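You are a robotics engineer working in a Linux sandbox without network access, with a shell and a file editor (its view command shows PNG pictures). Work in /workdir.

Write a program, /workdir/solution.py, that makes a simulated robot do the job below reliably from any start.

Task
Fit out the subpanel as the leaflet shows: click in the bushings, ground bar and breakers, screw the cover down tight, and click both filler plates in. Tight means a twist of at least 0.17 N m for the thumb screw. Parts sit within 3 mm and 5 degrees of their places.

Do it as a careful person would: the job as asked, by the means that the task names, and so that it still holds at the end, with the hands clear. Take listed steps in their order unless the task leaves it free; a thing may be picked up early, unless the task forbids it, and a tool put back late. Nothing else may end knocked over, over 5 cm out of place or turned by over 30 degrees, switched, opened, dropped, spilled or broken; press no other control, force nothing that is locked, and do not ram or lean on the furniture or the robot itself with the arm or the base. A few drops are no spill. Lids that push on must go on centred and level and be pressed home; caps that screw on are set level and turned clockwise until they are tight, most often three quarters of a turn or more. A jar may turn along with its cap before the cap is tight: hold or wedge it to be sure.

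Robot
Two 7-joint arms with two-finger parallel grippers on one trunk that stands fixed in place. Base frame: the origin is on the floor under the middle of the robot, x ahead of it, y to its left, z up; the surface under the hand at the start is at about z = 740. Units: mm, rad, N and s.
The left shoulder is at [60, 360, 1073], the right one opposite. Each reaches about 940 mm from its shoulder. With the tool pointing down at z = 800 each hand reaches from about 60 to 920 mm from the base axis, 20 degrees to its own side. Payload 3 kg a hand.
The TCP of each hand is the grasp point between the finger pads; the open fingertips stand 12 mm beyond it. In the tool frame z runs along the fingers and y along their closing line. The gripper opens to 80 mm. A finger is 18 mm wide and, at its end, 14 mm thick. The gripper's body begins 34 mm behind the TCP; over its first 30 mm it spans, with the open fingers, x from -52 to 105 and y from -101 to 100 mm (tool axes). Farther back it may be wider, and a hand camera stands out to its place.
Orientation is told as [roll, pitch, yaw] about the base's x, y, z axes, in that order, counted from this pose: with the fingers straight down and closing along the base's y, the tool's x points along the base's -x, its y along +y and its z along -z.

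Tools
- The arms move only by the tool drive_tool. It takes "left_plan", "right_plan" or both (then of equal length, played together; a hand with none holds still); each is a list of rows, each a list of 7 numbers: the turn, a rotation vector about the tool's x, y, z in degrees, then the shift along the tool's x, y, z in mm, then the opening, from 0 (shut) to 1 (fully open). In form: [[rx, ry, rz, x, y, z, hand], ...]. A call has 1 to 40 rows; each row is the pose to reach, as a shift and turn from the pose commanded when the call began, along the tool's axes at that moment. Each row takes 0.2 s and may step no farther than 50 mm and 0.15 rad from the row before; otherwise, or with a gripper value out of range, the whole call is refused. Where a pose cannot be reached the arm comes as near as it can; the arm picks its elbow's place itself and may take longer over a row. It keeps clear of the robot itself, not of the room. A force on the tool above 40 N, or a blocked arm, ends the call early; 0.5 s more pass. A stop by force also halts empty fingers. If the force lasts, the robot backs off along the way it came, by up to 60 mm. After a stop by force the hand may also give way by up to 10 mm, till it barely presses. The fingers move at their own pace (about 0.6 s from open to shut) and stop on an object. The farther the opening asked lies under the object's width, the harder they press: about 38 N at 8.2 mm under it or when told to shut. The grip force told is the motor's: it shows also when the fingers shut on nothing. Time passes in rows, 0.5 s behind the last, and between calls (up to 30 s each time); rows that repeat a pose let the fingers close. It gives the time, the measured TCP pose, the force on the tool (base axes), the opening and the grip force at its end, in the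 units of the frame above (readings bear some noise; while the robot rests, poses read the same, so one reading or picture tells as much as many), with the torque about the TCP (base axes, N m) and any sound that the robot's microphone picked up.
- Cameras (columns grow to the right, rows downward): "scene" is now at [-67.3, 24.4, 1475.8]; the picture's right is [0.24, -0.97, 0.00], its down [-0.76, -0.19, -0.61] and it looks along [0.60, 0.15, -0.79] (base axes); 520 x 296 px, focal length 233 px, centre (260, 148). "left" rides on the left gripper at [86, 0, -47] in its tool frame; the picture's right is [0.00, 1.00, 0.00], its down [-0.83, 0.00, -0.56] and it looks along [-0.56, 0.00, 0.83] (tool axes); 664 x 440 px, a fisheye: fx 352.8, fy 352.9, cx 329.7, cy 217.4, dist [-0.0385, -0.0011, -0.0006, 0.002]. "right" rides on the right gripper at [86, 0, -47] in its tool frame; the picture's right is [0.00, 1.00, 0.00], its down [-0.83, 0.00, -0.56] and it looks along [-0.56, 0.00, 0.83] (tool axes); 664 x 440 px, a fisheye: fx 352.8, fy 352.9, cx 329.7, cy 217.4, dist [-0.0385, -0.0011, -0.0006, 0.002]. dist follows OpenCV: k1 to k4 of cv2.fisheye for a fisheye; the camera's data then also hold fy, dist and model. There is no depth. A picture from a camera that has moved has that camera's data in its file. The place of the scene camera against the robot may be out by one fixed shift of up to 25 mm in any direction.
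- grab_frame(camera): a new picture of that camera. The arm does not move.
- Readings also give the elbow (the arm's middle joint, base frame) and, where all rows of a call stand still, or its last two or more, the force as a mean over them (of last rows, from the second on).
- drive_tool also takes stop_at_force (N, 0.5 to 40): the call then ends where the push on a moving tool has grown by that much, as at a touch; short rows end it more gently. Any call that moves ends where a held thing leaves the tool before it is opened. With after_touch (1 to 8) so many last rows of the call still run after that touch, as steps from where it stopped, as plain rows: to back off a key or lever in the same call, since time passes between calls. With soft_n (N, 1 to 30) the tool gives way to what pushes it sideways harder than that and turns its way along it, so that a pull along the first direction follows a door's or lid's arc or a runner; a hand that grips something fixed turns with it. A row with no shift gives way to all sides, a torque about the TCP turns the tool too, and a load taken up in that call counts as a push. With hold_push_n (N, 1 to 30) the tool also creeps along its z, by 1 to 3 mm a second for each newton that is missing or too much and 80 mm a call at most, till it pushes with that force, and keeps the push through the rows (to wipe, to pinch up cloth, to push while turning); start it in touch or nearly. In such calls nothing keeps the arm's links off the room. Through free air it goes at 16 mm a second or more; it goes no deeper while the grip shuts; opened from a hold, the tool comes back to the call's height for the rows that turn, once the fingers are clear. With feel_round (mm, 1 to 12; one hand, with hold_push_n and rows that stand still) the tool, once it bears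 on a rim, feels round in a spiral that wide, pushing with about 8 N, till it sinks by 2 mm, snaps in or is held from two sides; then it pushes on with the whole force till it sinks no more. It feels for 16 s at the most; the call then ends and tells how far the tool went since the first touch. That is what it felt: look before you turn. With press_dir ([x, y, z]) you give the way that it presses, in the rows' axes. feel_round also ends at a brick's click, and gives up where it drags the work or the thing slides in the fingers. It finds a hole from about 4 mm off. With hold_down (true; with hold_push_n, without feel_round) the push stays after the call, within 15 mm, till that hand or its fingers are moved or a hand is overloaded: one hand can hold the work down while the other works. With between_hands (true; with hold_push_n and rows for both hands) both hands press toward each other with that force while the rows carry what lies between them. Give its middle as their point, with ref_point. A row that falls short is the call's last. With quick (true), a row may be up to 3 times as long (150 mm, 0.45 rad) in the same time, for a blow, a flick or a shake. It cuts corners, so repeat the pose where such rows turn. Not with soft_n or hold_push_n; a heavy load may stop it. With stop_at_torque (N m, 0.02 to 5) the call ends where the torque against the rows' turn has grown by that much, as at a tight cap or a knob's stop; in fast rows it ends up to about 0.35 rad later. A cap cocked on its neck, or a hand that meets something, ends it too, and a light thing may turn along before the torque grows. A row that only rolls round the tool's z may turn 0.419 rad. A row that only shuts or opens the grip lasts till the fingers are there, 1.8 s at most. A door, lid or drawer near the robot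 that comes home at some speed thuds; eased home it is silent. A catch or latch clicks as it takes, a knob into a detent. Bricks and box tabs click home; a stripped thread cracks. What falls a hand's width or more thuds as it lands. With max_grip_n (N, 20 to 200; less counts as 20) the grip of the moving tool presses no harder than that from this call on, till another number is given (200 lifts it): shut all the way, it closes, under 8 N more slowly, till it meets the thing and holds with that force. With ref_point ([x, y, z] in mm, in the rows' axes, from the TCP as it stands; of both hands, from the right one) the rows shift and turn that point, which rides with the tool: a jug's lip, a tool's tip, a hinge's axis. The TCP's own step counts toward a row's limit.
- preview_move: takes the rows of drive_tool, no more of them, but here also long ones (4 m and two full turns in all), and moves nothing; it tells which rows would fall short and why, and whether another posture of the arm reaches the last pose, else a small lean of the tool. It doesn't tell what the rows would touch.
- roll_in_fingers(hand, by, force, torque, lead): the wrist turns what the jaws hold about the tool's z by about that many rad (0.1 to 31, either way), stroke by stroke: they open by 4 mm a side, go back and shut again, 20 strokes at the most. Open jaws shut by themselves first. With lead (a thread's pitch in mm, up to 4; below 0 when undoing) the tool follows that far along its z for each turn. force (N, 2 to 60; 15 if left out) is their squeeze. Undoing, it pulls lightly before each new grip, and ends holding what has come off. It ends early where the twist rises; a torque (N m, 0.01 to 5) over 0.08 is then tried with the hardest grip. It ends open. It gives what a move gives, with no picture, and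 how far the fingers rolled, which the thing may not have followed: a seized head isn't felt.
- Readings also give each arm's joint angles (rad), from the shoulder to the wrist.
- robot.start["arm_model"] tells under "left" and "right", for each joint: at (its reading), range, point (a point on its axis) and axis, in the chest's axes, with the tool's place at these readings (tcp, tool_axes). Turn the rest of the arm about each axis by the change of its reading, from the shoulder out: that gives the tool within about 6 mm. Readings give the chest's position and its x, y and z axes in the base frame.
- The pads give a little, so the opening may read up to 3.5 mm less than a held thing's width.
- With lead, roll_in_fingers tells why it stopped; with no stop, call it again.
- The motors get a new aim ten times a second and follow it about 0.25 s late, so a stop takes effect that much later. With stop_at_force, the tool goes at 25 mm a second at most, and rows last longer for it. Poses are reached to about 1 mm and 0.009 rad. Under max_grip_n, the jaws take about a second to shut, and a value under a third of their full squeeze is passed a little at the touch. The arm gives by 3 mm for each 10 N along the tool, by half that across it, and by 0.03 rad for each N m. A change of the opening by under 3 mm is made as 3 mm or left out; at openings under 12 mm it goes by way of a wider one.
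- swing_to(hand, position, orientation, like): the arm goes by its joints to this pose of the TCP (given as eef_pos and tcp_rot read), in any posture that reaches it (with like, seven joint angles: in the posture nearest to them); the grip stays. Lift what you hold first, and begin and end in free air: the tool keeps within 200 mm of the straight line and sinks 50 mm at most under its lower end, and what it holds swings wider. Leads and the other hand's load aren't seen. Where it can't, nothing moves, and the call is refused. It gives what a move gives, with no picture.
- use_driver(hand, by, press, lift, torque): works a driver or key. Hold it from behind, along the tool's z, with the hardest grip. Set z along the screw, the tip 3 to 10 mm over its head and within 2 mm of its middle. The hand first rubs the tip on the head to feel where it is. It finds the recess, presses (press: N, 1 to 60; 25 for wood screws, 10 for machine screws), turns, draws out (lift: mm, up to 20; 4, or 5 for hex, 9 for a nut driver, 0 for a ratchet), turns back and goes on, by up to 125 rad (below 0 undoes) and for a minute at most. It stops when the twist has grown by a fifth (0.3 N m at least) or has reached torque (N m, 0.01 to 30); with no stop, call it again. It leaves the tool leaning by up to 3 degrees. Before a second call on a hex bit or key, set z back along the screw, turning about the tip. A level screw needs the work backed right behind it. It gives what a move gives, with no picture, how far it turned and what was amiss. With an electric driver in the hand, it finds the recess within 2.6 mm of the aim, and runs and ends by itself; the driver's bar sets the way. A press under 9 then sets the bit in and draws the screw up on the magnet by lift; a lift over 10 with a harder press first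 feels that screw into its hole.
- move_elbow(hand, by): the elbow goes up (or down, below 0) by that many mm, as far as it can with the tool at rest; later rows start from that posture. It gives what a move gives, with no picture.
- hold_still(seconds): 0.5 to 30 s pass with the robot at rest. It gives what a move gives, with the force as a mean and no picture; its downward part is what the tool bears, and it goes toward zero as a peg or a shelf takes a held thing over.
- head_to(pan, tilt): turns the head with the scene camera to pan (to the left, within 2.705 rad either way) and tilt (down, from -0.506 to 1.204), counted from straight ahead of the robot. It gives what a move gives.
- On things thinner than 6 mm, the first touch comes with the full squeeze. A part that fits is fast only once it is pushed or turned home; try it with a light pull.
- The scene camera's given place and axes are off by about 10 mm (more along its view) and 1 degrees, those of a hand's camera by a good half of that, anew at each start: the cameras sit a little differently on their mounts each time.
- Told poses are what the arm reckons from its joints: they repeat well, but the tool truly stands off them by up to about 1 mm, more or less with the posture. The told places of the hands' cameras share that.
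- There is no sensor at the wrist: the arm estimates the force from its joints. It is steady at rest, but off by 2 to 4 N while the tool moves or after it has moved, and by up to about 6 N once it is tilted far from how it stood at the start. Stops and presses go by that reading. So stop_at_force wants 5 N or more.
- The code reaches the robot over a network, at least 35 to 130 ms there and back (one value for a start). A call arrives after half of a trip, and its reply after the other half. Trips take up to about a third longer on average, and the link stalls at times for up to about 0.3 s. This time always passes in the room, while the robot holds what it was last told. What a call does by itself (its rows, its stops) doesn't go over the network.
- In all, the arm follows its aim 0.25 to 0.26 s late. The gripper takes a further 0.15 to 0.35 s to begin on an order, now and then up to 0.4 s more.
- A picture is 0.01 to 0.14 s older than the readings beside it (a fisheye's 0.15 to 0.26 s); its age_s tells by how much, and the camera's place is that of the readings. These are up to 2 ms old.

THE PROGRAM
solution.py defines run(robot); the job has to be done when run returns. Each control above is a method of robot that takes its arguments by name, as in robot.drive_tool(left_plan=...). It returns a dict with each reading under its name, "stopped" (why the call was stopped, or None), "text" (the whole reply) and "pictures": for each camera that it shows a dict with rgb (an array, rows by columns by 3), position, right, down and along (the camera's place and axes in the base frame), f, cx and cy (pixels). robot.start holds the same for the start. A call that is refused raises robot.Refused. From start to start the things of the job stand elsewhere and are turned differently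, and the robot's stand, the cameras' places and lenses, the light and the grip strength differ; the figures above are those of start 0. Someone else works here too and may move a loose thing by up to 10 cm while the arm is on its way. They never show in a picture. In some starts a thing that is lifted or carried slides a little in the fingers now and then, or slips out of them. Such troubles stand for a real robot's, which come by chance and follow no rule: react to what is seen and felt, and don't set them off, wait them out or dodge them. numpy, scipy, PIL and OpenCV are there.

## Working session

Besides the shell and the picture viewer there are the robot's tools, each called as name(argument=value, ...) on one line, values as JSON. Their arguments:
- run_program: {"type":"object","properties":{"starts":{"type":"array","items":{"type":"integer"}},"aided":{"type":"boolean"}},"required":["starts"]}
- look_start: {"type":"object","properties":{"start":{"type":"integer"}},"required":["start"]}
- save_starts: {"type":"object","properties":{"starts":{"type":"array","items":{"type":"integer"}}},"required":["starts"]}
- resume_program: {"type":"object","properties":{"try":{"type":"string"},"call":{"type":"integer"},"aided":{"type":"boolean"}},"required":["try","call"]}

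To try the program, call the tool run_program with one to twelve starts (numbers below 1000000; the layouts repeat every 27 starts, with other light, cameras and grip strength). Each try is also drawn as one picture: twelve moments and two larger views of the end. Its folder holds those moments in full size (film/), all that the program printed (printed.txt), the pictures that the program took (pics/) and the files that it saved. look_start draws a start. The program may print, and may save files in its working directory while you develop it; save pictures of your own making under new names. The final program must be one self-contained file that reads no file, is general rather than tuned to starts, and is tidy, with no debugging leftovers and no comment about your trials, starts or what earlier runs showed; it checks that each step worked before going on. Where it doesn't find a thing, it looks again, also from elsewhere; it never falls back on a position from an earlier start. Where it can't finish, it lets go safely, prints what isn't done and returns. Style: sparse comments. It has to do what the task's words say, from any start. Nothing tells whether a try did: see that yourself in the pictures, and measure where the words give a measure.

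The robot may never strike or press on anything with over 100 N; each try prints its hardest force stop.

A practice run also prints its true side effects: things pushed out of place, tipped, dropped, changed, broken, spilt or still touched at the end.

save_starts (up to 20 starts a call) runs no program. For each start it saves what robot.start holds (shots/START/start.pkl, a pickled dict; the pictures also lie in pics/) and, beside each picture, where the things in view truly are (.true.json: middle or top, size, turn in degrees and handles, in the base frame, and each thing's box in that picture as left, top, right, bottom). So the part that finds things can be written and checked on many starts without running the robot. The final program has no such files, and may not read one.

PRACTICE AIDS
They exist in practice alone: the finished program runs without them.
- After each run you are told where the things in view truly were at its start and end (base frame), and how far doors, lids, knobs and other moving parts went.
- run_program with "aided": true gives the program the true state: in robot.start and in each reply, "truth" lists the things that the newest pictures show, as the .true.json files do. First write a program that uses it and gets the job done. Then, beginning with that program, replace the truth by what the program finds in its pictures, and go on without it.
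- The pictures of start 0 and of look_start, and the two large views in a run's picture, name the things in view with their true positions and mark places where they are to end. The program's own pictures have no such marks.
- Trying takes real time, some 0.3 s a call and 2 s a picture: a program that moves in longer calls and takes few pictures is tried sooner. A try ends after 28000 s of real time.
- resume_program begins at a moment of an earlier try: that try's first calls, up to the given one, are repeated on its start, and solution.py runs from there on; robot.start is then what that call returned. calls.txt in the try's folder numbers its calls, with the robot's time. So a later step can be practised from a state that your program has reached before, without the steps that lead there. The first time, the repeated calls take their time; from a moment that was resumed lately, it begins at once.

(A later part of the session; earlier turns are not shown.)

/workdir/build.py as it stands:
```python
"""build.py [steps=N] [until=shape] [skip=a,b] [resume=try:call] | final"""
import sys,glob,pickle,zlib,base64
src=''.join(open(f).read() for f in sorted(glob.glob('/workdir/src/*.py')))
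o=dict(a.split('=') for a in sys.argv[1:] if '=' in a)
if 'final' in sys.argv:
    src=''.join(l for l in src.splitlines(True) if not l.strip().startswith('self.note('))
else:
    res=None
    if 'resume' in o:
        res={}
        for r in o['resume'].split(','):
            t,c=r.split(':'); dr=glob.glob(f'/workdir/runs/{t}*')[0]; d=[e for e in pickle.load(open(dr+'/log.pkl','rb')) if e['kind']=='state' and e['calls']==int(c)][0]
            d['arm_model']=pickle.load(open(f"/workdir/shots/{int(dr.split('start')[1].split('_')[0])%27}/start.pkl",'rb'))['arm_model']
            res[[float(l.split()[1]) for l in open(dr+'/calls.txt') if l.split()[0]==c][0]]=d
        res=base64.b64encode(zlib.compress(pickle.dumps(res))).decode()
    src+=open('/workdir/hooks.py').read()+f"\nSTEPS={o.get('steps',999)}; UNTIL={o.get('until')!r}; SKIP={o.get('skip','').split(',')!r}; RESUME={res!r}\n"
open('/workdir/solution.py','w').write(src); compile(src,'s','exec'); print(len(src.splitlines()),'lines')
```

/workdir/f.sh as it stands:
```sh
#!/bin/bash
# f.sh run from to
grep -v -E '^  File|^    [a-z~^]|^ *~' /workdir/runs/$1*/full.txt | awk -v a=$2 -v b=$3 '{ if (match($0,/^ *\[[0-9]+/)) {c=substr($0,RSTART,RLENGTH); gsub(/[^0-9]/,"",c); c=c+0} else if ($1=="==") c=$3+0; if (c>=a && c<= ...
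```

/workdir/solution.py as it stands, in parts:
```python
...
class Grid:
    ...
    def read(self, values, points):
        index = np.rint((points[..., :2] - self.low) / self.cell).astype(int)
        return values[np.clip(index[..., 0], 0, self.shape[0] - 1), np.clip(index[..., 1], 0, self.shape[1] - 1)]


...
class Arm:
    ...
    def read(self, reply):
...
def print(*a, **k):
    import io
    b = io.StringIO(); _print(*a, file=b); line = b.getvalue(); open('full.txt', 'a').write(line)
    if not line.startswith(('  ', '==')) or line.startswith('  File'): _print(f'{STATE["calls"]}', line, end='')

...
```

run_program(starts=[136,137,138,139,140,147])

```text
start 136: the program ran to its end; ended at 2717 s after 1205 calls; force stops 1, the hardest at 40 N; side effects: none; picture: runs/041_start136/film.png
truly, at the start (base frame, mm): panel cover middle [562.0, 331.0, 759.0], turned -170.0 degrees; cable bushing middle [661.0, -464.0, 751.0], turned -99.0 degrees; cable bushing middle [736.0, -123.0, 751.0], turned 106.0 degrees; cable bushing middle [866.0, -382.0, 751.0], turned -173.0 degrees; cable bushing middle [789.0, -487.0, 751.0], turned 92.0 degrees; ground bar middle [784.0, -59.0, 745.0], turned -96.0 degrees; fifty amp breaker middle [373.0, -351.0, 759.0], turned -78.0 degrees; thirty amp breaker middle [641.0, -373.0, 759.0], turned 87.0 degrees; twenty amp breaker middle [435.0, -211.0, 749.0], turned -54.0 degrees; ground fault breaker middle [715.0, 22.0, 773.0], turned -158.0 degrees; fifteen amp breaker middle [516.0, -359.0, 749.0], turned 58.0 degrees; twenty amp breaker middle [624.0, -296.0, 773.0], turned -79.0 degrees; ground fault breaker middle [535.0, -221.0, 749.0], turned -79.0 degrees; fifteen amp breaker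 middle [506.0, -548.0, 749.0], turned -92.0 degrees; thumb screw middle [608.0, -509.0, 755.0], turned 2.0 degrees; thumb screw middle [702.0, -255.0, 755.0], turned 139.0 degrees
truly, at the end (base frame, mm): panel cover middle [590.0, -20.0, 820.0], turned -90.0 degrees; fifty amp breaker middle [590.0, 75.0, 799.0], turned -90.0 degrees; thirty amp breaker middle [590.0, 38.0, 799.0], turned -90.0 degrees; twenty amp breaker middle [590.0, -48.0, 799.0], turned -89.0 degrees; ground fault breaker middle [590.0, -68.0, 799.0], turned -90.0 degrees; fifteen amp breaker middle [590.0, -29.0, 799.0], turned -90.0 degrees; twenty amp breaker middle [590.0, 9.0, 799.0], turned -90.0 degrees; ground fault breaker middle [590.0, -11.0, 799.0], turned -90.0 degrees; fifteen amp breaker middle [590.0, -86.0, 799.0], turned -90.0 degrees; thumb screw middle [673.0, -163.0, 813.0], turned 51.0 degrees; thumb screw middle [507.0, -163.0, 813.0], turned -117.0 degrees; thumb screw middle [507.0, 123.0, 813.0], turned 11.0 degrees; thumb screw middle [673.0, 123.0, 813.0], turned -123.0 degrees; filler plate middle [590.0, -105.0, 816.0], turned -90.0 degrees; filler plate middle [590.0, -124.0, 816.0], turned -90.0 degrees
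772 the blue breaker slipped out of the right hand
1003 the thumb screw slipped out of the right hand
1205 END call 1205 t 2716.5 wall 2930 caught 15 MB 601

start 137: the program ran to its end; ended at 2797 s after 1206 calls; force stops 0; side effects: none; picture: runs/041_start137/film.png
truly, at the start (base frame, mm): panel cover middle [556.0, 416.0, 759.0], turned -170.0 degrees; cable bushing middle [806.0, -492.0, 751.0], turned -42.0 degrees; cable bushing middle [864.0, -310.0, 751.0], turned -44.0 degrees; cable bushing middle [799.0, -413.0, 751.0], turned -86.0 degrees; cable bushing middle [742.0, -480.0, 751.0], turned -91.0 degrees; ground bar middle [749.0, 173.0, 745.0], turned -56.0 degrees; fifty amp breaker middle [589.0, -450.0, 759.0], turned 114.0 degrees; thirty amp breaker middle [582.0, -254.0, 759.0], turned 28.0 degrees; twenty amp breaker middle [761.0, -232.0, 749.0], turned -171.0 degrees; ground fault breaker middle [754.0, -41.0, 749.0], turned -143.0 degrees; fifteen amp breaker middle [718.0, -386.0, 749.0], turned 13.0 degrees; twenty amp breaker middle [711.0, -272.0, 749.0], turned 63.0 degrees; ground fault breaker middle [393.0, -117.0, 749.0], turned -56.0 degrees; fifteen amp breaker middle [364.0, -353.0, 749.0], turned -9.0 degrees; thumb screw middle [736.0, -324.0, 755.0], turned 149.0 degrees; thumb screw middle [878.0, -392.0, 755.0], turned -170.0 degrees
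truly, at the end (base frame, mm): panel cover middle [590.0, 30.0, 820.0], turned -90.0 degrees; fifty amp breaker middle [590.0, 125.0, 799.0], turned -90.0 degrees; thirty amp breaker middle [590.0, 87.0, 799.0], turned -90.0 degrees; twenty amp breaker middle [590.0, 58.0, 799.0], turned -90.0 degrees; ground fault breaker middle [590.0, -17.0, 799.0], turned -90.0 degrees; fifteen amp breaker middle [590.0, -36.0, 799.0], turned -90.0 degrees; twenty amp breaker middle [590.0, 2.0, 799.0], turned -90.0 degrees; ground fault breaker middle [590.0, 39.0, 799.0], turned -90.0 degrees; fifteen amp breaker middle [590.0, 20.0, 799.0], turned -90.0 degrees; thumb screw middle [673.0, 173.0, 813.0], turned -136.0 degrees; thumb screw middle [507.0, 173.0, 813.0], turned 132.0 degrees; thumb screw middle [507.0, -113.0, 813.0], turned -149.0 degrees; thumb screw middle [673.0, -113.0, 813.0], turned 30.0 degrees; filler plate middle [589.0, -74.0, 816.0], turned -90.0 degrees; filler plate middle [589.0, -55.0, 816.0], turned -90.0 degrees
443 the left hand did not get hold of the green double breaker
1206 END call 1206 t 2796.6 wall 2995 caught 15 MB 603

start 138: the program ran to its end; ended at 2425 s after 1084 calls; force stops 0; side effects: none; picture: runs/041_start138/film.png
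truly, at the start (base frame, mm): panel cover middle [545.0, 476.0, 759.0], turned -144.0 degrees; cable bushing middle [734.0, -155.0, 751.0], turned -95.0 degrees; cable bushing middle [751.0, -459.0, 751.0], turned 20.0 degrees; cable bushing middle [790.0, -190.0, 751.0], turned 29.0 degrees; cable bushing middle [520.0, -454.0, 751.0], turned -140.0 degrees; ground bar middle [745.0, 141.0, 745.0], turned 161.0 degrees; fifty amp breaker middle [645.0, -437.0, 759.0], turned 99.0 degrees; thirty amp breaker middle [613.0, -150.0, 759.0], turned 112.0 degrees; twenty amp breaker middle [323.0, -123.0, 749.0], turned 53.0 degrees; ground fault breaker middle [758.0, 47.0, 749.0], turned 107.0 degrees; fifteen amp breaker middle [511.0, -229.0, 749.0], turned 176.0 degrees; twenty amp breaker middle [656.0, -334.0, 749.0], turned -15.0 degrees; ground fault breaker middle [426.0, -391.0, 749.0], turned -153.0 degrees; fifteen amp breaker middle [791.0, -368.0, 749.0], turned 174.0 degrees; thumb screw middle [787.0, -100.0, 755.0], turned 125.0 degrees; thumb screw middle [874.0, -368.0, 755.0], turned -85.0 degrees
truly, at the end (base frame, mm): panel cover middle [590.0, 81.0, 820.0], turned -90.0 degrees; cable bushing middle [661.0, 50.0, 756.0], turned -154.0 degrees; cable bushing middle [661.0, -10.0, 756.0], turned -11.0 degrees; cable bushing middle [661.0, 110.0, 756.0], turned -123.0 degrees; ground bar middle [515.0, 80.0, 759.0], turned 90.0 degrees; fifty amp breaker middle [590.0, 175.0, 799.0], turned -90.0 degrees; thirty amp breaker middle [590.0, 137.0, 799.0], turned -90.0 degrees; twenty amp breaker middle [590.0, 51.0, 799.0], turned -90.0 degrees; ground fault breaker middle [590.0, 32.0, 799.0], turned -90.0 degrees; fifteen amp breaker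 middle [590.0, 13.0, 799.0], turned -90.0 degrees; twenty amp breaker middle [590.0, 109.0, 799.0], turned -89.0 degrees; ground fault breaker middle [590.0, 89.0, 799.0], turned -90.0 degrees; fifteen amp breaker middle [590.0, 70.0, 799.0], turned -90.0 degrees; thumb screw middle [673.0, -63.0, 813.0], turned 164.0 degrees; thumb screw middle [507.0, -63.0, 813.0], turned -141.0 degrees; thumb screw middle [673.0, 223.0, 813.0], turned -65.0 degrees
884 the thumb screw is not where it was
953 the thumb screw is not where it was
1084 END call 1084 t 2424.9 wall 2614 caught 15 MB 552

start 139: the program ran to its end; ended at 2837 s after 1312 calls; force stops 2, the hardest at 40 N; side effects: none; picture: runs/041_start139/film.png
truly, at the start (base frame, mm): panel cover middle [736.0, 412.0, 759.0], turned -175.0 degrees; cable bushing middle [739.0, 77.0, 751.0], turned -175.0 degrees; cable bushing middle [373.0, -101.0, 751.0], turned -113.0 degrees; cable bushing middle [763.0, -483.0, 751.0], turned 154.0 degrees; cable bushing middle [688.0, -227.0, 751.0], turned 141.0 degrees; ground bar middle [677.0, 246.0, 745.0], turned -11.0 degrees; fifty amp breaker middle [758.0, -9.0, 759.0], turned -20.0 degrees; thirty amp breaker middle [540.0, -336.0, 759.0], turned -162.0 degrees; twenty amp breaker middle [658.0, -398.0, 749.0], turned -173.0 degrees; ground fault breaker middle [751.0, -127.0, 749.0], turned 156.0 degrees; fifteen amp breaker middle [534.0, -178.0, 749.0], turned 23.0 degrees; twenty amp breaker middle [600.0, -220.0, 749.0], turned 114.0 degrees; ground fault breaker middle [442.0, -474.0, 749.0], turned -161.0 degrees; fifteen amp breaker middle [868.0, -236.0, 749.0], turned -26.0 degrees; thumb screw middle [789.0,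 126.0, 755.0], turned 86.0 degrees; thumb screw middle [638.0, -306.0, 755.0], turned -61.0 degrees
truly, at the end (base frame, mm): panel cover middle [590.0, 30.0, 820.0], turned -90.0 degrees; fifty amp breaker middle [590.0, 125.0, 799.0], turned -90.0 degrees; thirty amp breaker middle [590.0, 88.0, 799.0], turned -90.0 degrees; twenty amp breaker middle [590.0, 59.0, 799.0], turned -90.0 degrees; ground fault breaker middle [590.0, -17.0, 799.0], turned -90.0 degrees; fifteen amp breaker middle [590.0, 20.0, 799.0], turned -90.0 degrees; twenty amp breaker middle [590.0, 2.0, 799.0], turned -90.0 degrees; ground fault breaker middle [590.0, 40.0, 799.0], turned -90.0 degrees; fifteen amp breaker middle [590.0, -37.0, 799.0], turned -90.0 degrees; thumb screw middle [673.0, 173.0, 813.0], turned 17.0 degrees; thumb screw middle [507.0, -113.0, 813.0], turned 80.0 degrees; thumb screw middle [507.0, 173.0, 813.0], turned -101.0 degrees; thumb screw middle [673.0, -113.0, 813.0], turned -179.0 degrees; filler plate middle [590.0, -55.0, 816.0], turned 90.0 degrees; filler plate middle [590.0, -74.0, 816.0], turned -90.0 degrees
295 the ground bar slipped out of the right hand
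446 the right hand did not get hold of the orange double breaker
589 the red breaker slipped out of the left hand
744 the blue breaker slipped out of the left hand
1312 END call 1312 t 2837.0 wall 2990 caught 15 MB 676

start 140: the program ran to its end; ended at 2772 s after 1178 calls; force stops 0; side effects: none; picture: runs/041_start140/film.png
truly, at the start (base frame, mm): panel cover middle [549.0, 450.0, 759.0], turned 22.0 degrees; cable bushing middle [732.0, 6.0, 751.0], turned -123.0 degrees; cable bushing middle [778.0, -186.0, 751.0], turned 67.0 degrees; cable bushing middle [532.0, -396.0, 751.0], turned -176.0 degrees; cable bushing middle [850.0, -246.0, 751.0], turned 30.0 degrees; ground bar middle [748.0, -71.0, 745.0], turned 156.0 degrees; fifty amp breaker middle [742.0, -296.0, 759.0], turned 103.0 degrees; thirty amp breaker middle [404.0, -121.0, 759.0], turned 121.0 degrees; twenty amp breaker middle [419.0, -415.0, 749.0], turned -175.0 degrees; ground fault breaker middle [682.0, -146.0, 773.0], turned -97.0 degrees; fifteen amp breaker middle [521.0, -193.0, 749.0], turned 96.0 degrees; twenty amp breaker middle [634.0, -338.0, 749.0], turned -84.0 degrees; ground fault breaker middle [407.0, -248.0, 749.0], turned 132.0 degrees; fifteen amp breaker middle [626.0, -450.0, 749.0], turned -170.0 degrees; thumb screw middle [741.0, -399.0, 755.0], turned -1.0 degrees; thumb screw middle [895.0, -149.0, 755.0], turned 79.0 degrees
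truly, at the end (base frame, mm): panel cover middle [590.0, 79.0, 820.0], turned -90.0 degrees; fifty amp breaker middle [590.0, 175.0, 799.0], turned -90.0 degrees; thirty amp breaker middle [590.0, 137.0, 799.0], turned -90.0 degrees; twenty amp breaker middle [590.0, 51.0, 799.0], turned -90.0 degrees; ground fault breaker middle [590.0, 90.0, 799.0], turned -91.0 degrees; fifteen amp breaker middle [590.0, 14.0, 799.0], turned -90.0 degrees; twenty amp breaker middle [590.0, 109.0, 799.0], turned -90.0 degrees; ground fault breaker middle [590.0, 33.0, 799.0], turned -90.0 degrees; fifteen amp breaker middle [590.0, 71.0, 799.0], turned -90.0 degrees; thumb screw middle [507.0, -63.0, 813.0], turned 173.0 degrees; thumb screw middle [673.0, 223.0, 813.0], turned -154.0 degrees; thumb screw middle [673.0, -63.0, 813.0], turned -30.0 degrees; thumb screw middle [507.0, 223.0, 813.0], turned 102.0 degrees; filler plate middle [590.0, -25.0, 816.0], turned 90.0 degrees; filler plate middle [590.0, -6.0, 816.0], turned 89.0 degrees
256 the right hand did not get hold of the ground bar
777 the blue breaker slipped out of the right hand
1178 END call 1178 t 2772.0 wall 2972 caught 15 MB 601

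start 147: the program ran to its end; ended at 2921 s after 1318 calls; force stops 2, the hardest at 40 N; side effects: none; picture: runs/041_start147/film.png
truly, at the start (base frame, mm): panel cover middle [761.0, 423.0, 759.0], turned -176.0 degrees; cable bushing middle [521.0, -270.0, 751.0], turned -57.0 degrees; cable bushing middle [813.0, -90.0, 751.0], turned 102.0 degrees; cable bushing middle [525.0, -188.0, 751.0], turned -161.0 degrees; cable bushing middle [682.0, -263.0, 751.0], turned 161.0 degrees; ground bar middle [716.0, 8.0, 745.0], turned 109.0 degrees; fifty amp breaker middle [681.0, -342.0, 759.0], turned -89.0 degrees; thirty amp breaker middle [423.0, -61.0, 759.0], turned -3.0 degrees; twenty amp breaker middle [646.0, -480.0, 749.0], turned -36.0 degrees; ground fault breaker middle [909.0, -189.0, 749.0], turned 90.0 degrees; fifteen amp breaker middle [539.0, -426.0, 749.0], turned 104.0 degrees; twenty amp breaker middle [768.0, -493.0, 749.0], turned -22.0 degrees; ground fault breaker middle [419.0, -343.0, 749.0], turned -173.0 degrees; fifteen amp breaker middle [718.0, -137.0, 749.0], turned -145.0 degrees; thumb screw middle [449.0, -199.0, 755.0], turned 172.0 degrees; thumb screw middle [878.0, -255.0, 755.0], turned -30.0 degrees
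truly, at the end (base frame, mm): panel cover middle [590.0, 30.0, 820.0], turned -90.0 degrees; fifty amp breaker middle [590.0, 125.0, 799.0], turned -90.0 degrees; thirty amp breaker middle [590.0, 87.0, 799.0], turned -90.0 degrees; twenty amp breaker middle [590.0, 2.0, 799.0], turned -90.0 degrees; ground fault breaker middle [590.0, -17.0, 799.0], turned -90.0 degrees; fifteen amp breaker middle [590.0, 21.0, 799.0], turned -90.0 degrees; twenty amp breaker middle [590.0, 59.0, 799.0], turned -89.0 degrees; ground fault breaker middle [590.0, 40.0, 799.0], turned -90.0 degrees; fifteen amp breaker middle [590.0, -36.0, 799.0], turned -90.0 degrees; thumb screw middle [673.0, 173.0, 813.0], turned 63.0 degrees; thumb screw middle [673.0, -113.0, 813.0], turned 21.0 degrees; thumb screw middle [507.0, -113.0, 813.0], turned -147.0 degrees; thumb screw middle [507.0, 173.0, 813.0], turned -126.0 degrees; filler plate middle [590.0, -74.0, 816.0], turned 90.0 degrees; filler plate middle [590.0, -55.0, 816.0], turned -90.0 degrees
170 the right hand did not get hold of the bushing
710 the thumb screw is not where it was
1315 END call 1315 t 2920.5 wall 3152 caught 15 MB 604
```

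```bash
cd /workdir && ./f.sh 041_start138 800 1090 140 | grep -v "sank and\|\] end \|\] middle\|stopped in row"
```

```text
   [806|64] feel 1.9 [-0.9  0.1  1.9] [0. 0. 0.]
      [841] roll_in_fingers stopped: the twist at the wrist rose to the torque asked for [673.5 -63.3 830.5]
   [841|64] roll the twist at the wrist rose to the torque asked for [143.3  83.2  90.5]
== call 846 t=1592 wall=1810 thumb screw
  pick thumb screw right [ 874. -369.  770.] tilt 7 w 24 
   [850|65] pick 0.91 [-0.6  0.4  0. ] [0.  0.  0.2]
  install  right [508. -64. 832.] tilt 7 w 24 corner 2
   [863|65] feel 1.7 [-0.9 -0.1  1.7] [0. 0. 0.]
      [875] roll_in_fingers stopped: the twist at the wrist rose to the torque asked for [507.8 -63.3 834.3]
   [875|65] roll the twist at the wrist rose to the torque asked for [143.1 -82.5  94.3]
== call 880 t=1799 wall=2023 thumb screw
  pick thumb screw right [ 869. -176.  768.] tilt 15 w 24 
the thumb screw is not where it was
   [905|71] look [] [ 869.5 -175.6  755. ] [0. 0. 0.]
== call 905 t=1834 wall=2058 thumb screw
  pick thumb screw right [ 879. -225.  772.] tilt 14 w 24 
   [909|72] pick 1.0 [-0.1 -0.5  0. ] [ 0.   0.  -0.3]
  install  right [671. 222. 834.] tilt 14 w 24 corner 1
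   [923|72] feel 6.5 [0.5 0.3 6.5] [0. 0. 0.]
   [924|72] round 1.6 [1.4 0.1 1.6] [0. 0. 0.]
      [941] roll_in_fingers stopped: the twist at the wrist rose to the torque asked for [673.1 224.1 829.7]
   [941|72] roll the twist at the wrist rose to the torque asked for [-144.1   83.    89.7]
== call 946 t=2049 wall=2249 thumb screw
  pick thumb screw right [ 868. -175.  768.] tilt 15 w 24 
the thumb screw is not where it was
   [974|78] look [] [ 869.2 -175.1  755. ] [0. 0. 0.]
== call 974 t=2086 wall=2279 thumb screw
  pick thumb screw right [ 868. -175.  768.] tilt 14 w 24 
   [978|79] pick 0.94 [0.3 0.2 0. ] [ 0.   0.  -0.2]
  install  right [508. 225. 829.] tilt 15 w 24 corner 4
   [992|79] feel 4.2 [ 0.4 -0.1  4.2] [0. 0. 0.]
   [993|79] round 2.1 [1.2 0.4 2.1] [0. 0. 0.]
      [1007] roll_in_fingers stopped: the twist at the wrist rose to the torque asked for [507.5 222.8 831.9]
   [1007|79] roll the twist at the wrist rose to the torque asked for [-143.   -82.6   91.9]
== call 1012 t=2306 wall=2485 filler plate
  pick filler plate right [ 702. -219.  760.] tilt 0 w 24 
   [1016|80] pick 0.84 [0.7 0.4 0. ] [0. 0. 0.]
  install  right [590.  -8. 826.] tilt 0 w 24 slot 11
   [1031|80] feel 0.7 [-0.7 -0.2  0.7] [0. 0. 0.]
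   [1032|80] press (12, False) [87.5 -0.1 86.6]
   [1033|80] press (20, False) [87.5  0.  86.5]
      [1034] drive_tool heard: snap 
   [1034|80] press (28, True) [86.9 -0.4 85.4]
== call 1039 t=2351 wall=2537 filler plate
  pick filler plate right [795. -42. 764.] tilt 22 w 24 
   [1043|81] pick 0.89 [ 0.2 -0.6  0. ] [ 0.   0.  -0.1]
  put_down  right [371.  40. 764.] tilt 22 w 24 
   [1054|81] down -1.1 [-0.7  0.3  0.9] [-0.1 -0.2 -0.1]
== call 1057 t=2383 wall=2567 filler plate
  pick filler plate right [368.  41. 760.] tilt 0 w 24 
   [1061|82] pick 0.84 [-0.  -1.7  0. ] [-0.   0.   0.5]
  install  right [590. -27. 827.] tilt 0 w 24 slot 12
   [1076|82] feel 0.8 [-0.1  0.1  0.8] [0. 0. 0.]
      [1077] drive_tool heard: snap 
   [1077|82] press (12, True) [106.8  -0.2  86.2]
END call 1084 t 2424.9 wall 2614 caught 15 MB 552
```

View /workdir/runs/041_start138/film.png

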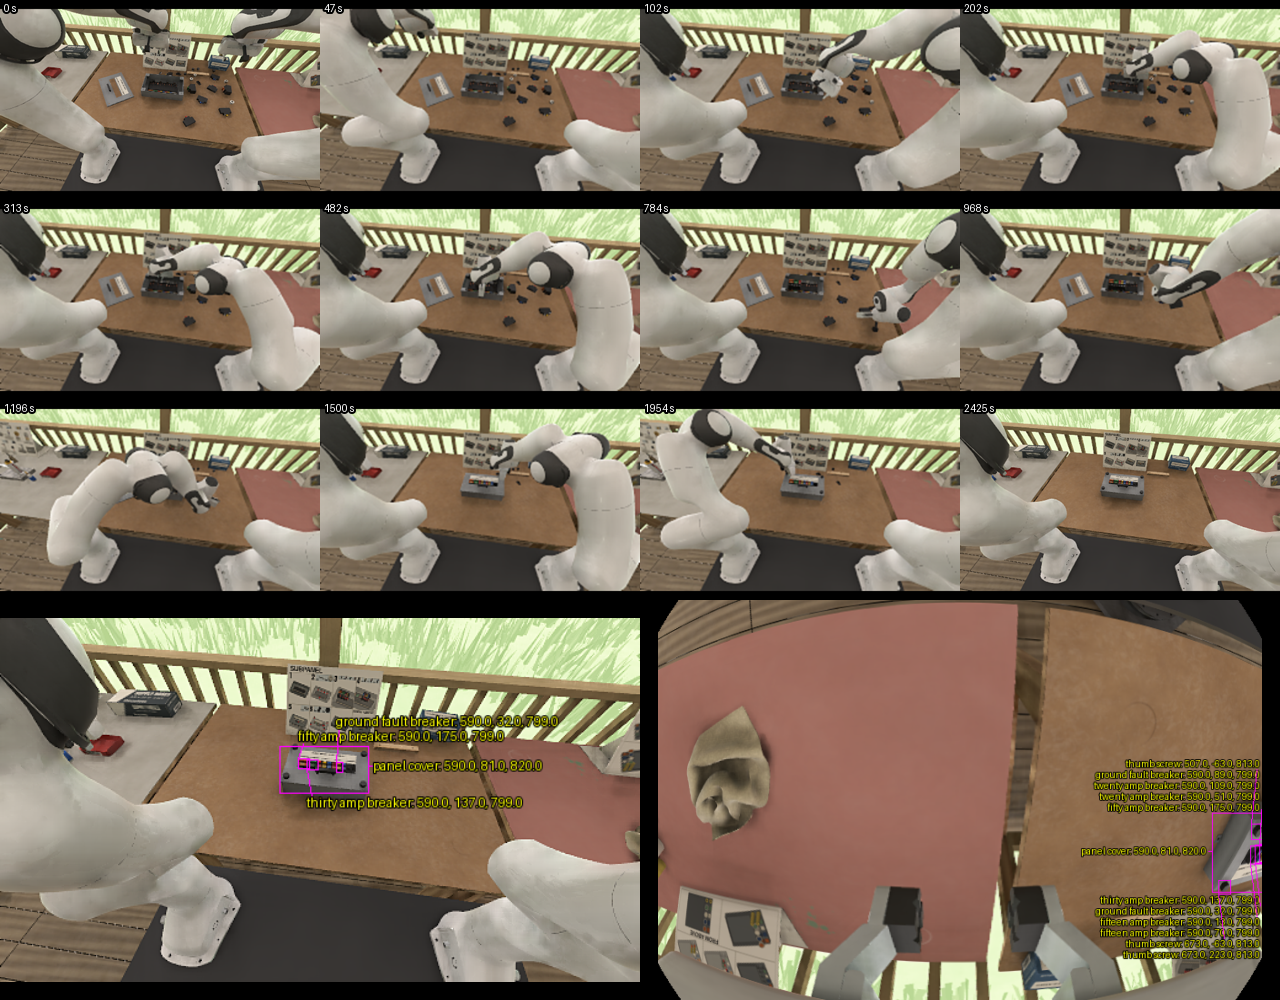

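```bash
cd /workdir && export OMP_NUM_THREADS=1 && cp -r src keep/src_041 2>/dev/null; python build.py final && wc solution.py && grep -n "note(\|DEBUG\|pickle\|open(" solution.py; python -c "import ast;ast.parse(open('solution.py').read());print('ok')"; head -60 solution.py
```

```text
2576 lines
  2576  15669 129562 solution.py
ok
"""Fits out a subpanel: bushings, ground bar, breakers, cover, thumb screws and filler plates."""
import collections
import copy
import dataclasses
import functools
import itertools

import cv2
import numpy as np
from scipy import ndimage
from scipy.optimize import least_squares
from scipy.spatial import ConvexHull, KDTree
from scipy.spatial.transform import Rotation

X, Y, Z = np.eye(3)
DOWN = np.diag([-1.0, 1.0, -1.0])
DEG = np.pi / 180
TABLE_Z = 740.0


class Trouble(Exception):
    """A step went wrong in a way that a new look and a new plan may mend."""


# ---------------------------------------------------------------- poses

def unit(v):
    v = np.asarray(v, float)
    return v / (np.linalg.norm(v, axis=-1, keepdims=True) + 1e-12)


def pose(R=None, p=(0, 0, 0)):
    T = np.eye(4)
    if R is not None:
        T[:3, :3] = R
    T[:3, 3] = p
    return T


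def shift(*p):
    return pose(None, p if len(p) == 3 else p[0])


def turn(axis, angle=1.0):
    return pose(Rotation.from_rotvec(np.asarray(axis, float) * angle).as_matrix())


def twist(v):
    return pose(Rotation.from_rotvec(v[:3]).as_matrix(), v[3:])


def about(point, T):
    return shift(point) @ T @ shift(-np.asarray(point))


def inv(T):
    return np.linalg.inv(T)


def apply(T, points):
```

run_program(starts=[141,142,143,144,145,146])

```text
start 141: the program ran to its end; ended at 1119 s after 693 calls; force stops 0; side effects: none; picture: runs/042_start141/film.png
truly, at the start (base frame, mm): panel cover middle [588.0, 469.0, 759.0], turned -34.0 degrees; cable bushing middle [438.0, -59.0, 751.0], turned 147.0 degrees; cable bushing middle [878.0, -384.0, 751.0], turned -66.0 degrees; cable bushing middle [781.0, -287.0, 751.0], turned 178.0 degrees; ground bar middle [768.0, 199.0, 745.0], turned -125.0 degrees; fifty amp breaker middle [415.0, -188.0, 759.0], turned -137.0 degrees; thirty amp breaker middle [637.0, -391.0, 759.0], turned 153.0 degrees; twenty amp breaker middle [563.0, -239.0, 749.0], turned 98.0 degrees; ground fault breaker middle [702.0, -161.0, 749.0], turned -69.0 degrees; fifteen amp breaker middle [379.0, -317.0, 749.0], turned -166.0 degrees; twenty amp breaker middle [919.0, -146.0, 773.0], turned -179.0 degrees; ground fault breaker middle [448.0, -411.0, 749.0], turned -78.0 degrees; fifteen amp breaker middle [883.0, -265.0, 749.0], turned -136.0 degrees; thumb screw middle [799.0, -70.0, 755.0], turned -79.0 degrees; thumb screw middle [635.0, -237.0, 755.0], turned -145.0 degrees; thumb screw middle [797.0, 6.0, 755.0], turned -40.0 degrees
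truly, at the end (base frame, mm): panel cover middle [588.0, 469.0, 759.0], turned -34.0 degrees; cable bushing middle [661.0, 170.0, 756.0], turned -4.0 degrees; cable bushing middle [661.0, 50.0, 756.0], turned -70.0 degrees; cable bushing middle [661.0, 110.0, 756.0], turned 144.0 degrees; cable bushing middle [661.0, -10.0, 756.0], turned 176.0 degrees; ground bar middle [421.0, -163.0, 782.0], turned 2.0 degrees; fifty amp breaker middle [415.0, -188.0, 759.0], turned -157.0 degrees; thirty amp breaker middle [637.0, -391.0, 759.0], turned 153.0 degrees; twenty amp breaker middle [563.0, -239.0, 749.0], turned 98.0 degrees; ground fault breaker middle [702.0, -161.0, 749.0], turned -70.0 degrees; fifteen amp breaker middle [379.0, -317.0, 749.0], turned -166.0 degrees; twenty amp breaker middle [919.0, -146.0, 773.0], turned -179.0 degrees; ground fault breaker middle [448.0, -411.0, 749.0], turned -78.0 degrees; fifteen amp breaker middle [883.0, -265.0, 749.0], turned -136.0 degrees; thumb screw middle [799.0, -70.0, 755.0], turned -79.0 degrees; thumb screw middle [635.0, -237.0, 755.0], turned -145.0 degrees
the ground bar slipped out of the left hand
not done: ground bar in its clips
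not done: orange double breaker in slot 1
not done: green double breaker in slot 3
not done: red breaker in slot 5
not done: yellow breaker in slot 6
not done: blue breaker in slot 7
not done: red breaker in slot 8
not done: yellow breaker in slot 9
not done: blue breaker in slot 10
not done: cover in the box
not done: thumb screw in corner 1
not done: thumb screw in corner 2
not done: thumb screw in corner 3
not done: thumb screw in corner 4
not done: filler plate in slot 11
not done: filler plate in slot 12

start 142: the program ran to its end; ended at 1424 s after 974 calls; force stops 0; side effects: lc bushing1 on the floor; picture: runs/042_start142/film.png
truly, at the start (base frame, mm): panel cover middle [671.0, 412.0, 759.0], turned -166.0 degrees; cable bushing middle [360.0, -322.0, 751.0], turned 164.0 degrees; cable bushing middle [928.0, -339.0, 751.0], turned -97.0 degrees; cable bushing middle [344.0, -240.0, 751.0], turned 155.0 degrees; cable bushing middle [542.0, -377.0, 751.0], turned 32.0 degrees; ground bar middle [789.0, 162.0, 748.0], turned -59.0 degrees; fifty amp breaker middle [455.0, -147.0, 759.0], turned 13.0 degrees; thirty amp breaker middle [762.0, -314.0, 759.0], turned -24.0 degrees; twenty amp breaker middle [569.0, -222.0, 750.0], turned -132.0 degrees; ground fault breaker middle [667.0, -441.0, 749.0], turned -36.0 degrees; fifteen amp breaker middle [359.0, -473.0, 749.0], turned 159.0 degrees; twenty amp breaker middle [717.0, -540.0, 749.0], turned 172.0 degrees; ground fault breaker middle [736.0, -192.0, 749.0], turned -30.0 degrees; fifteen amp breaker middle [537.0, -551.0, 749.0], turned -28.0 degrees; thumb screw middle [799.0, -35.0, 755.0], turned -49.0 degrees; thumb screw middle [560.0, -303.0, 755.0], turned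 -110.0 degrees
truly, at the end (base frame, mm): panel cover middle [671.0, 412.0, 759.0], turned -166.0 degrees; cable bushing middle [661.0, 70.0, 756.0], turned -88.0 degrees; cable bushing middle [661.0, -50.0, 756.0], turned 34.0 degrees; cable bushing middle [661.0, -110.0, 756.0], turned -131.0 degrees; ground bar middle [789.0, 162.0, 748.0], turned -59.0 degrees; fifty amp breaker middle [455.0, -147.0, 759.0], turned 13.0 degrees; thirty amp breaker middle [762.0, -314.0, 759.0], turned -24.0 degrees; twenty amp breaker middle [569.0, -222.0, 750.0], turned -132.0 degrees; ground fault breaker middle [667.0, -441.0, 749.0], turned -36.0 degrees; fifteen amp breaker middle [359.0, -473.0, 749.0], turned 159.0 degrees; twenty amp breaker middle [717.0, -540.0, 749.0], turned 172.0 degrees; ground fault breaker middle [736.0, -192.0, 749.0], turned -30.0 degrees; fifteen amp breaker middle [537.0, -551.0, 749.0], turned -28.0 degrees; thumb screw middle [799.0, -35.0, 755.0], turned -49.0 degrees; thumb screw middle [560.0, -303.0, 755.0], turned -110.0 degrees; thumb screw middle [822.0, -153.0, 755.0], turned 33.0 degrees
the bushing slipped out of the right hand
not done: bushing in hole 2
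not done: ground bar in its clips
not done: orange double breaker in slot 1
not done: green double breaker in slot 3
not done: red breaker in slot 5
not done: yellow breaker in slot 6
not done: blue breaker in slot 7
not done: red breaker in slot 8
not done: yellow breaker in slot 9
not done: blue breaker in slot 10
not done: cover in the box
not done: thumb screw in corner 1
not done: thumb screw in corner 2
not done: thumb screw in corner 3
not done: thumb screw in corner 4
not done: filler plate in slot 11
not done: filler plate in slot 12

start 143: the program ran to its end; ended at 2696 s after 1202 calls; force stops 0; side effects: none; picture: runs/042_start143/film.png
truly, at the start (base frame, mm): panel cover middle [636.0, 511.0, 759.0], turned -66.0 degrees; cable bushing middle [707.0, -357.0, 751.0], turned -168.0 degrees; cable bushing middle [775.0, 79.0, 751.0], turned -42.0 degrees; cable bushing middle [627.0, -420.0, 751.0], turned -122.0 degrees; cable bushing middle [904.0, -162.0, 751.0], turned 54.0 degrees; ground bar middle [749.0, 203.0, 745.0], turned -91.0 degrees; fifty amp breaker middle [659.0, -254.0, 759.0], turned 108.0 degrees; thirty amp breaker middle [337.0, -61.0, 759.0], turned -141.0 degrees; twenty amp breaker middle [561.0, -260.0, 773.0], turned -91.0 degrees; ground fault breaker middle [543.0, -151.0, 749.0], turned 142.0 degrees; fifteen amp breaker middle [426.0, -353.0, 749.0], turned -85.0 degrees; twenty amp breaker middle [537.0, -362.0, 749.0], turned 62.0 degrees; ground fault breaker middle [652.0, -134.0, 773.0], turned 81.0 degrees; fifteen amp breaker middle [403.0, -179.0, 749.0], turned 82.0 degrees; thumb screw middle [792.0, -84.0, 755.0], turned -151.0 degrees; thumb screw middle [788.0, -152.0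, 755.0], turned -86.0 degrees
truly, at the end (base frame, mm): panel cover middle [591.0, 80.0, 820.0], turned -90.0 degrees; cable bushing middle [661.0, 50.0, 756.0], turned 15.0 degrees; cable bushing middle [661.0, -10.0, 756.0], turned -158.0 degrees; cable bushing middle [661.0, 110.0, 756.0], turned -157.0 degrees; ground bar middle [515.0, 80.0, 759.0], turned -90.0 degrees; fifty amp breaker middle [590.0, 175.0, 799.0], turned -90.0 degrees; thirty amp breaker middle [590.0, 138.0, 799.0], turned -90.0 degrees; twenty amp breaker middle [590.0, 108.0, 799.0], turned -90.0 degrees; ground fault breaker middle [590.0, 33.0, 799.0], turned -90.0 degrees; fifteen amp breaker middle [590.0, 71.0, 799.0], turned -90.0 degrees; twenty amp breaker middle [590.0, 52.0, 799.0], turned -90.0 degrees; ground fault breaker middle [590.0, 90.0, 799.0], turned -90.0 degrees; fifteen amp breaker middle [590.0, 14.0, 799.0], turned -90.0 degrees; thumb screw middle [673.0, -63.0, 813.0], turned 161.0 degrees; thumb screw middle [507.0, 223.0, 813.0], turned 58.0 degrees; thumb screw middle [673.0, 223.0, 813.0], turned -105.0 degrees
the ground bar slipped out of the right hand
the ground bar slipped out of the right hand
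the orange double breaker slipped out of the right hand
the blue breaker slipped out of the right hand

start 144: the program ran to its end; ended at 3129 s after 1418 calls; force stops 2, the hardest at 40 N; side effects: none; picture: runs/042_start144/film.png
truly, at the start (base frame, mm): panel cover middle [484.0, 366.0, 759.0], turned -22.0 degrees; cable bushing middle [741.0, -135.0, 751.0], turned -91.0 degrees; cable bushing middle [800.0, -201.0, 751.0], turned -107.0 degrees; cable bushing middle [471.0, -421.0, 751.0], turned 128.0 degrees; cable bushing middle [709.0, -454.0, 751.0], turned -42.0 degrees; ground bar middle [559.0, 172.0, 745.0], turned 171.0 degrees; fifty amp breaker middle [474.0, -539.0, 759.0], turned 178.0 degrees; thirty amp breaker middle [418.0, -115.0, 759.0], turned -39.0 degrees; twenty amp breaker middle [633.0, -505.0, 749.0], turned -75.0 degrees; ground fault breaker middle [733.0, -333.0, 749.0], turned -100.0 degrees; fifteen amp breaker middle [562.0, -278.0, 749.0], turned 9.0 degrees; twenty amp breaker middle [458.0, -333.0, 749.0], turned -11.0 degrees; ground fault breaker middle [424.0, -226.0, 749.0], turned -102.0 degrees; fifteen amp breaker middle [586.0, -404.0, 749.0], turned -24.0 degrees; thumb screw middle [817.0, -49.0, 755.0], turned -69.0 degrees; thumb screw middle [716.0, -204.0, 755.0], turned 128.0 degrees
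truly, at the end (base frame, mm): panel cover middle [590.0, -20.0, 820.0], turned -90.0 degrees; fifty amp breaker middle [590.0, 75.0, 799.0], turned -90.0 degrees; thirty amp breaker middle [590.0, 37.0, 799.0], turned -90.0 degrees; twenty amp breaker middle [590.0, 8.0, 799.0], turned -90.0 degrees; ground fault breaker middle [590.0, -10.0, 799.0], turned -90.0 degrees; fifteen amp breaker middle [590.0, -30.0, 799.0], turned -90.0 degrees; twenty amp breaker middle [590.0, -49.0, 799.0], turned -90.0 degrees; ground fault breaker middle [590.0, -67.0, 799.0], turned -90.0 degrees; fifteen amp breaker middle [590.0, -86.0, 799.0], turned -90.0 degrees; thumb screw middle [673.0, 123.0, 813.0], turned -137.0 degrees; thumb screw middle [507.0, 123.0, 813.0], turned -69.0 degrees; thumb screw middle [507.0, -163.0, 813.0], turned -165.0 degrees; thumb screw middle [673.0, -163.0, 813.0], turned 119.0 degrees; filler plate middle [590.0, -124.0, 816.0], turned 90.0 degrees; filler plate middle [590.0, -105.0, 816.0], turned 91.0 degrees
the ground bar slipped out of the right hand
the orange double breaker slipped out of the left hand
the blue breaker slipped out of the right hand
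the thumb screw is not fast in corner 1
the thumb screw is not fast in corner 1

start 145: the program ran to its end; ended at 2783 s after 1212 calls; force stops 2, the hardest at 40 N; side effects: none; picture: runs/042_start145/film.png
truly, at the start (base frame, mm): panel cover middle [582.0, 415.0, 759.0], turned 104.0 degrees; cable bushing middle [854.0, -310.0, 751.0], turned 148.0 degrees; cable bushing middle [861.0, -369.0, 751.0], turned -151.0 degrees; cable bushing middle [709.0, -76.0, 751.0], turned -173.0 degrees; cable bushing middle [685.0, -368.0, 751.0], turned 2.0 degrees; ground bar middle [779.0, 279.0, 745.0], turned 88.0 degrees; fifty amp breaker middle [521.0, -202.0, 759.0], turned -155.0 degrees; thirty amp breaker middle [335.0, -229.0, 759.0], turned 68.0 degrees; twenty amp breaker middle [714.0, -490.0, 749.0], turned -126.0 degrees; ground fault breaker middle [444.0, -513.0, 749.0], turned -168.0 degrees; fifteen amp breaker middle [358.0, -376.0, 749.0], turned 102.0 degrees; twenty amp breaker middle [733.0, 19.0, 749.0], turned 32.0 degrees; ground fault breaker middle [334.0, -105.0, 749.0], turned -13.0 degrees; fifteen amp breaker middle [646.0, -255.0, 749.0], turned -154.0 degrees; thumb screw middle [689.0, -170.0, 755.0], turned -108.0 degrees; thumb screw middle [743.0, -209.0, 755.0], turned 76.0 degrees
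truly, at the end (base frame, mm): panel cover middle [590.0, 29.0, 820.0], turned -90.0 degrees; fifty amp breaker middle [590.0, 125.0, 799.0], turned -90.0 degrees; thirty amp breaker middle [590.0, 87.0, 799.0], turned -90.0 degrees; twenty amp breaker middle [590.0, 59.0, 799.0], turned -91.0 degrees; ground fault breaker middle [590.0, -17.0, 799.0], turned -90.0 degrees; fifteen amp breaker middle [590.0, 20.0, 799.0], turned -90.0 degrees; twenty amp breaker middle [590.0, 2.0, 799.0], turned -90.0 degrees; ground fault breaker middle [590.0, 39.0, 799.0], turned -90.0 degrees; fifteen amp breaker middle [590.0, -36.0, 799.0], turned -90.0 degrees; thumb screw middle [507.0, -113.0, 813.0], turned 91.0 degrees; thumb screw middle [673.0, -113.0, 813.0], turned 124.0 degrees; thumb screw middle [507.0, 173.0, 813.0], turned -142.0 degrees; thumb screw middle [673.0, 173.0, 813.0], turned -7.0 degrees; filler plate middle [590.0, -56.0, 816.0], turned 90.0 degrees; filler plate middle [590.0, -75.0, 816.0], turned -90.0 degrees
the green double breaker slipped out of the right hand
the yellow breaker slipped out of the right hand
the thumb screw slipped out of the right hand

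start 146: the program ran to its end; ended at 3250 s after 1476 calls; force stops 0; side effects: none; picture: runs/042_start146/film.png
truly, at the start (base frame, mm): panel cover middle [527.0, 491.0, 759.0], turned -180.0 degrees; cable bushing middle [757.0, -66.0, 751.0], turned 131.0 degrees; cable bushing middle [646.0, -84.0, 751.0], turned 69.0 degrees; cable bushing middle [592.0, -94.0, 751.0], turned -34.0 degrees; cable bushing middle [506.0, -393.0, 751.0], turned 84.0 degrees; ground bar middle [770.0, 210.0, 745.0], turned 55.0 degrees; fifty amp breaker middle [751.0, -218.0, 773.0], turned -119.0 degrees; thirty amp breaker middle [430.0, -2.0, 759.0], turned 63.0 degrees; twenty amp breaker middle [379.0, -144.0, 749.0], turned -136.0 degrees; ground fault breaker middle [615.0, -374.0, 749.0], turned -153.0 degrees; fifteen amp breaker middle [628.0, -231.0, 749.0], turned -136.0 degrees; twenty amp breaker middle [753.0, 15.0, 749.0], turned -86.0 degrees; ground fault breaker middle [507.0, -245.0, 749.0], turned 137.0 degrees; fifteen amp breaker middle [779.0, -383.0, 749.0], turned 122.0 degrees; thumb screw middle [925.0, -160.0, 755.0], turned -50.0 degrees; thumb screw middle [807.0, 100.0, 755.0], turned 67.0 degrees
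truly, at the end (base frame, mm): panel cover middle [590.0, 130.0, 820.0], turned -90.0 degrees; fifty amp breaker middle [590.0, 225.0, 799.0], turned -90.0 degrees; thirty amp breaker middle [590.0, 187.0, 799.0], turned -90.0 degrees; twenty amp breaker middle [590.0, 159.0, 799.0], turned -90.0 degrees; ground fault breaker middle [590.0, 83.0, 799.0], turned -90.0 degrees; fifteen amp breaker middle [590.0, 64.0, 799.0], turned -90.0 degrees; twenty amp breaker middle [590.0, 102.0, 799.0], turned -90.0 degrees; ground fault breaker middle [590.0, 139.0, 799.0], turned -91.0 degrees; fifteen amp breaker middle [590.0, 121.0, 799.0], turned -90.0 degrees; thumb screw middle [507.0, -13.0, 813.0], turned -101.0 degrees; thumb screw middle [673.0, -13.0, 813.0], turned -179.0 degrees; thumb screw middle [507.0, 273.0, 813.0], turned 134.0 degrees; thumb screw middle [673.0, 273.0, 813.0], turned -125.0 degrees; filler plate middle [590.0, 44.0, 816.0], turned -90.0 degrees; filler plate middle [590.0, 25.0, 816.0], turned 90.0 degrees
the hands met in passing
the ground bar slipped out of the right hand
the ground bar slipped out of the right hand
the ground bar slipped out of the right hand
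the ground bar slipped out of the right hand
the red breaker slipped out of the right hand
the blue breaker slipped out of the left hand
the blue breaker slipped out of the right hand
the thumb screw slipped out of the right hand
```

```bash
cd /workdir && ls runs/042_start141 runs/042_start142 && ls runs/042_start141/pics | wc -l && cat runs/042_start141/printed.txt | head -5 && tail -60 runs/042_start141/calls.txt | cut -c1-200
```

```text
runs/042_start141:
calls.txt
film
film.png
pics
printed.txt
solution.py

runs/042_start142:
calls.txt
film
film.png
pics
printed.txt
solution.py
334
the ground bar slipped out of the left hand
not done: ground bar in its clips
not done: orange double breaker in slot 1
not done: green double breaker in slot 3
not done: red breaker in slot 5
633 1027.4 s grab_frame
634 1034.3 s swing_to
635 1035.4 s hold_still
636 1035.4 s grab_frame
637 1039.8 s swing_to
638 1040.9 s hold_still
639 1040.9 s grab_frame
640 1043.3 s swing_to
641 1044.3 s hold_still
642 1044.4 s grab_frame
643 1046.8 s swing_to
644 1047.9 s hold_still
645 1047.9 s grab_frame
646 1050.3 s swing_to
647 1053.2 s swing_to
648 1055.2 s swing_to
649 1056.2 s hold_still
650 1056.3 s grab_frame
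651 1058.4 s swing_to
652 1059.4 s hold_still
653 1059.5 s grab_frame
654 1063.3 s swing_to
655 1064.4 s hold_still
656 1064.4 s grab_frame
657 1065.7 s swing_to
658 1066.8 s hold_still
659 1066.8 s grab_frame
660 1068.3 s swing_to
661 1069.4 s hold_still
662 1069.4 s grab_frame
663 1076.2 s swing_to
664 1077.2 s hold_still
665 1077.3 s grab_frame
666 1081.6 s swing_to
667 1082.7 s hold_still
668 1082.7 s grab_frame
669 1085.8 s swing_to
670 1086.8 s hold_still
671 1086.9 s grab_frame
672 1088.7 s swing_to
673 1089.7 s hold_still
674 1089.8 s grab_frame
675 1097.1 s swing_to
676 1098.9 s swing_to
677 1100.0 s hold_still
678 1100.0 s grab_frame
679 1102.4 s swing_to
680 1103.5 s hold_still
681 1103.5 s grab_frame
682 1105.1 s swing_to
683 1106.2 s hold_still
684 1106.2 s grab_frame
685 1107.8 s swing_to
686 1108.9 s hold_still
687 1108.9 s grab_frame
688 1112.2 s swing_to
689 1113.2 s hold_still
690 1113.3 s grab_frame
691 1116.5 s swing_to
692 1118.6 s swing_to
```

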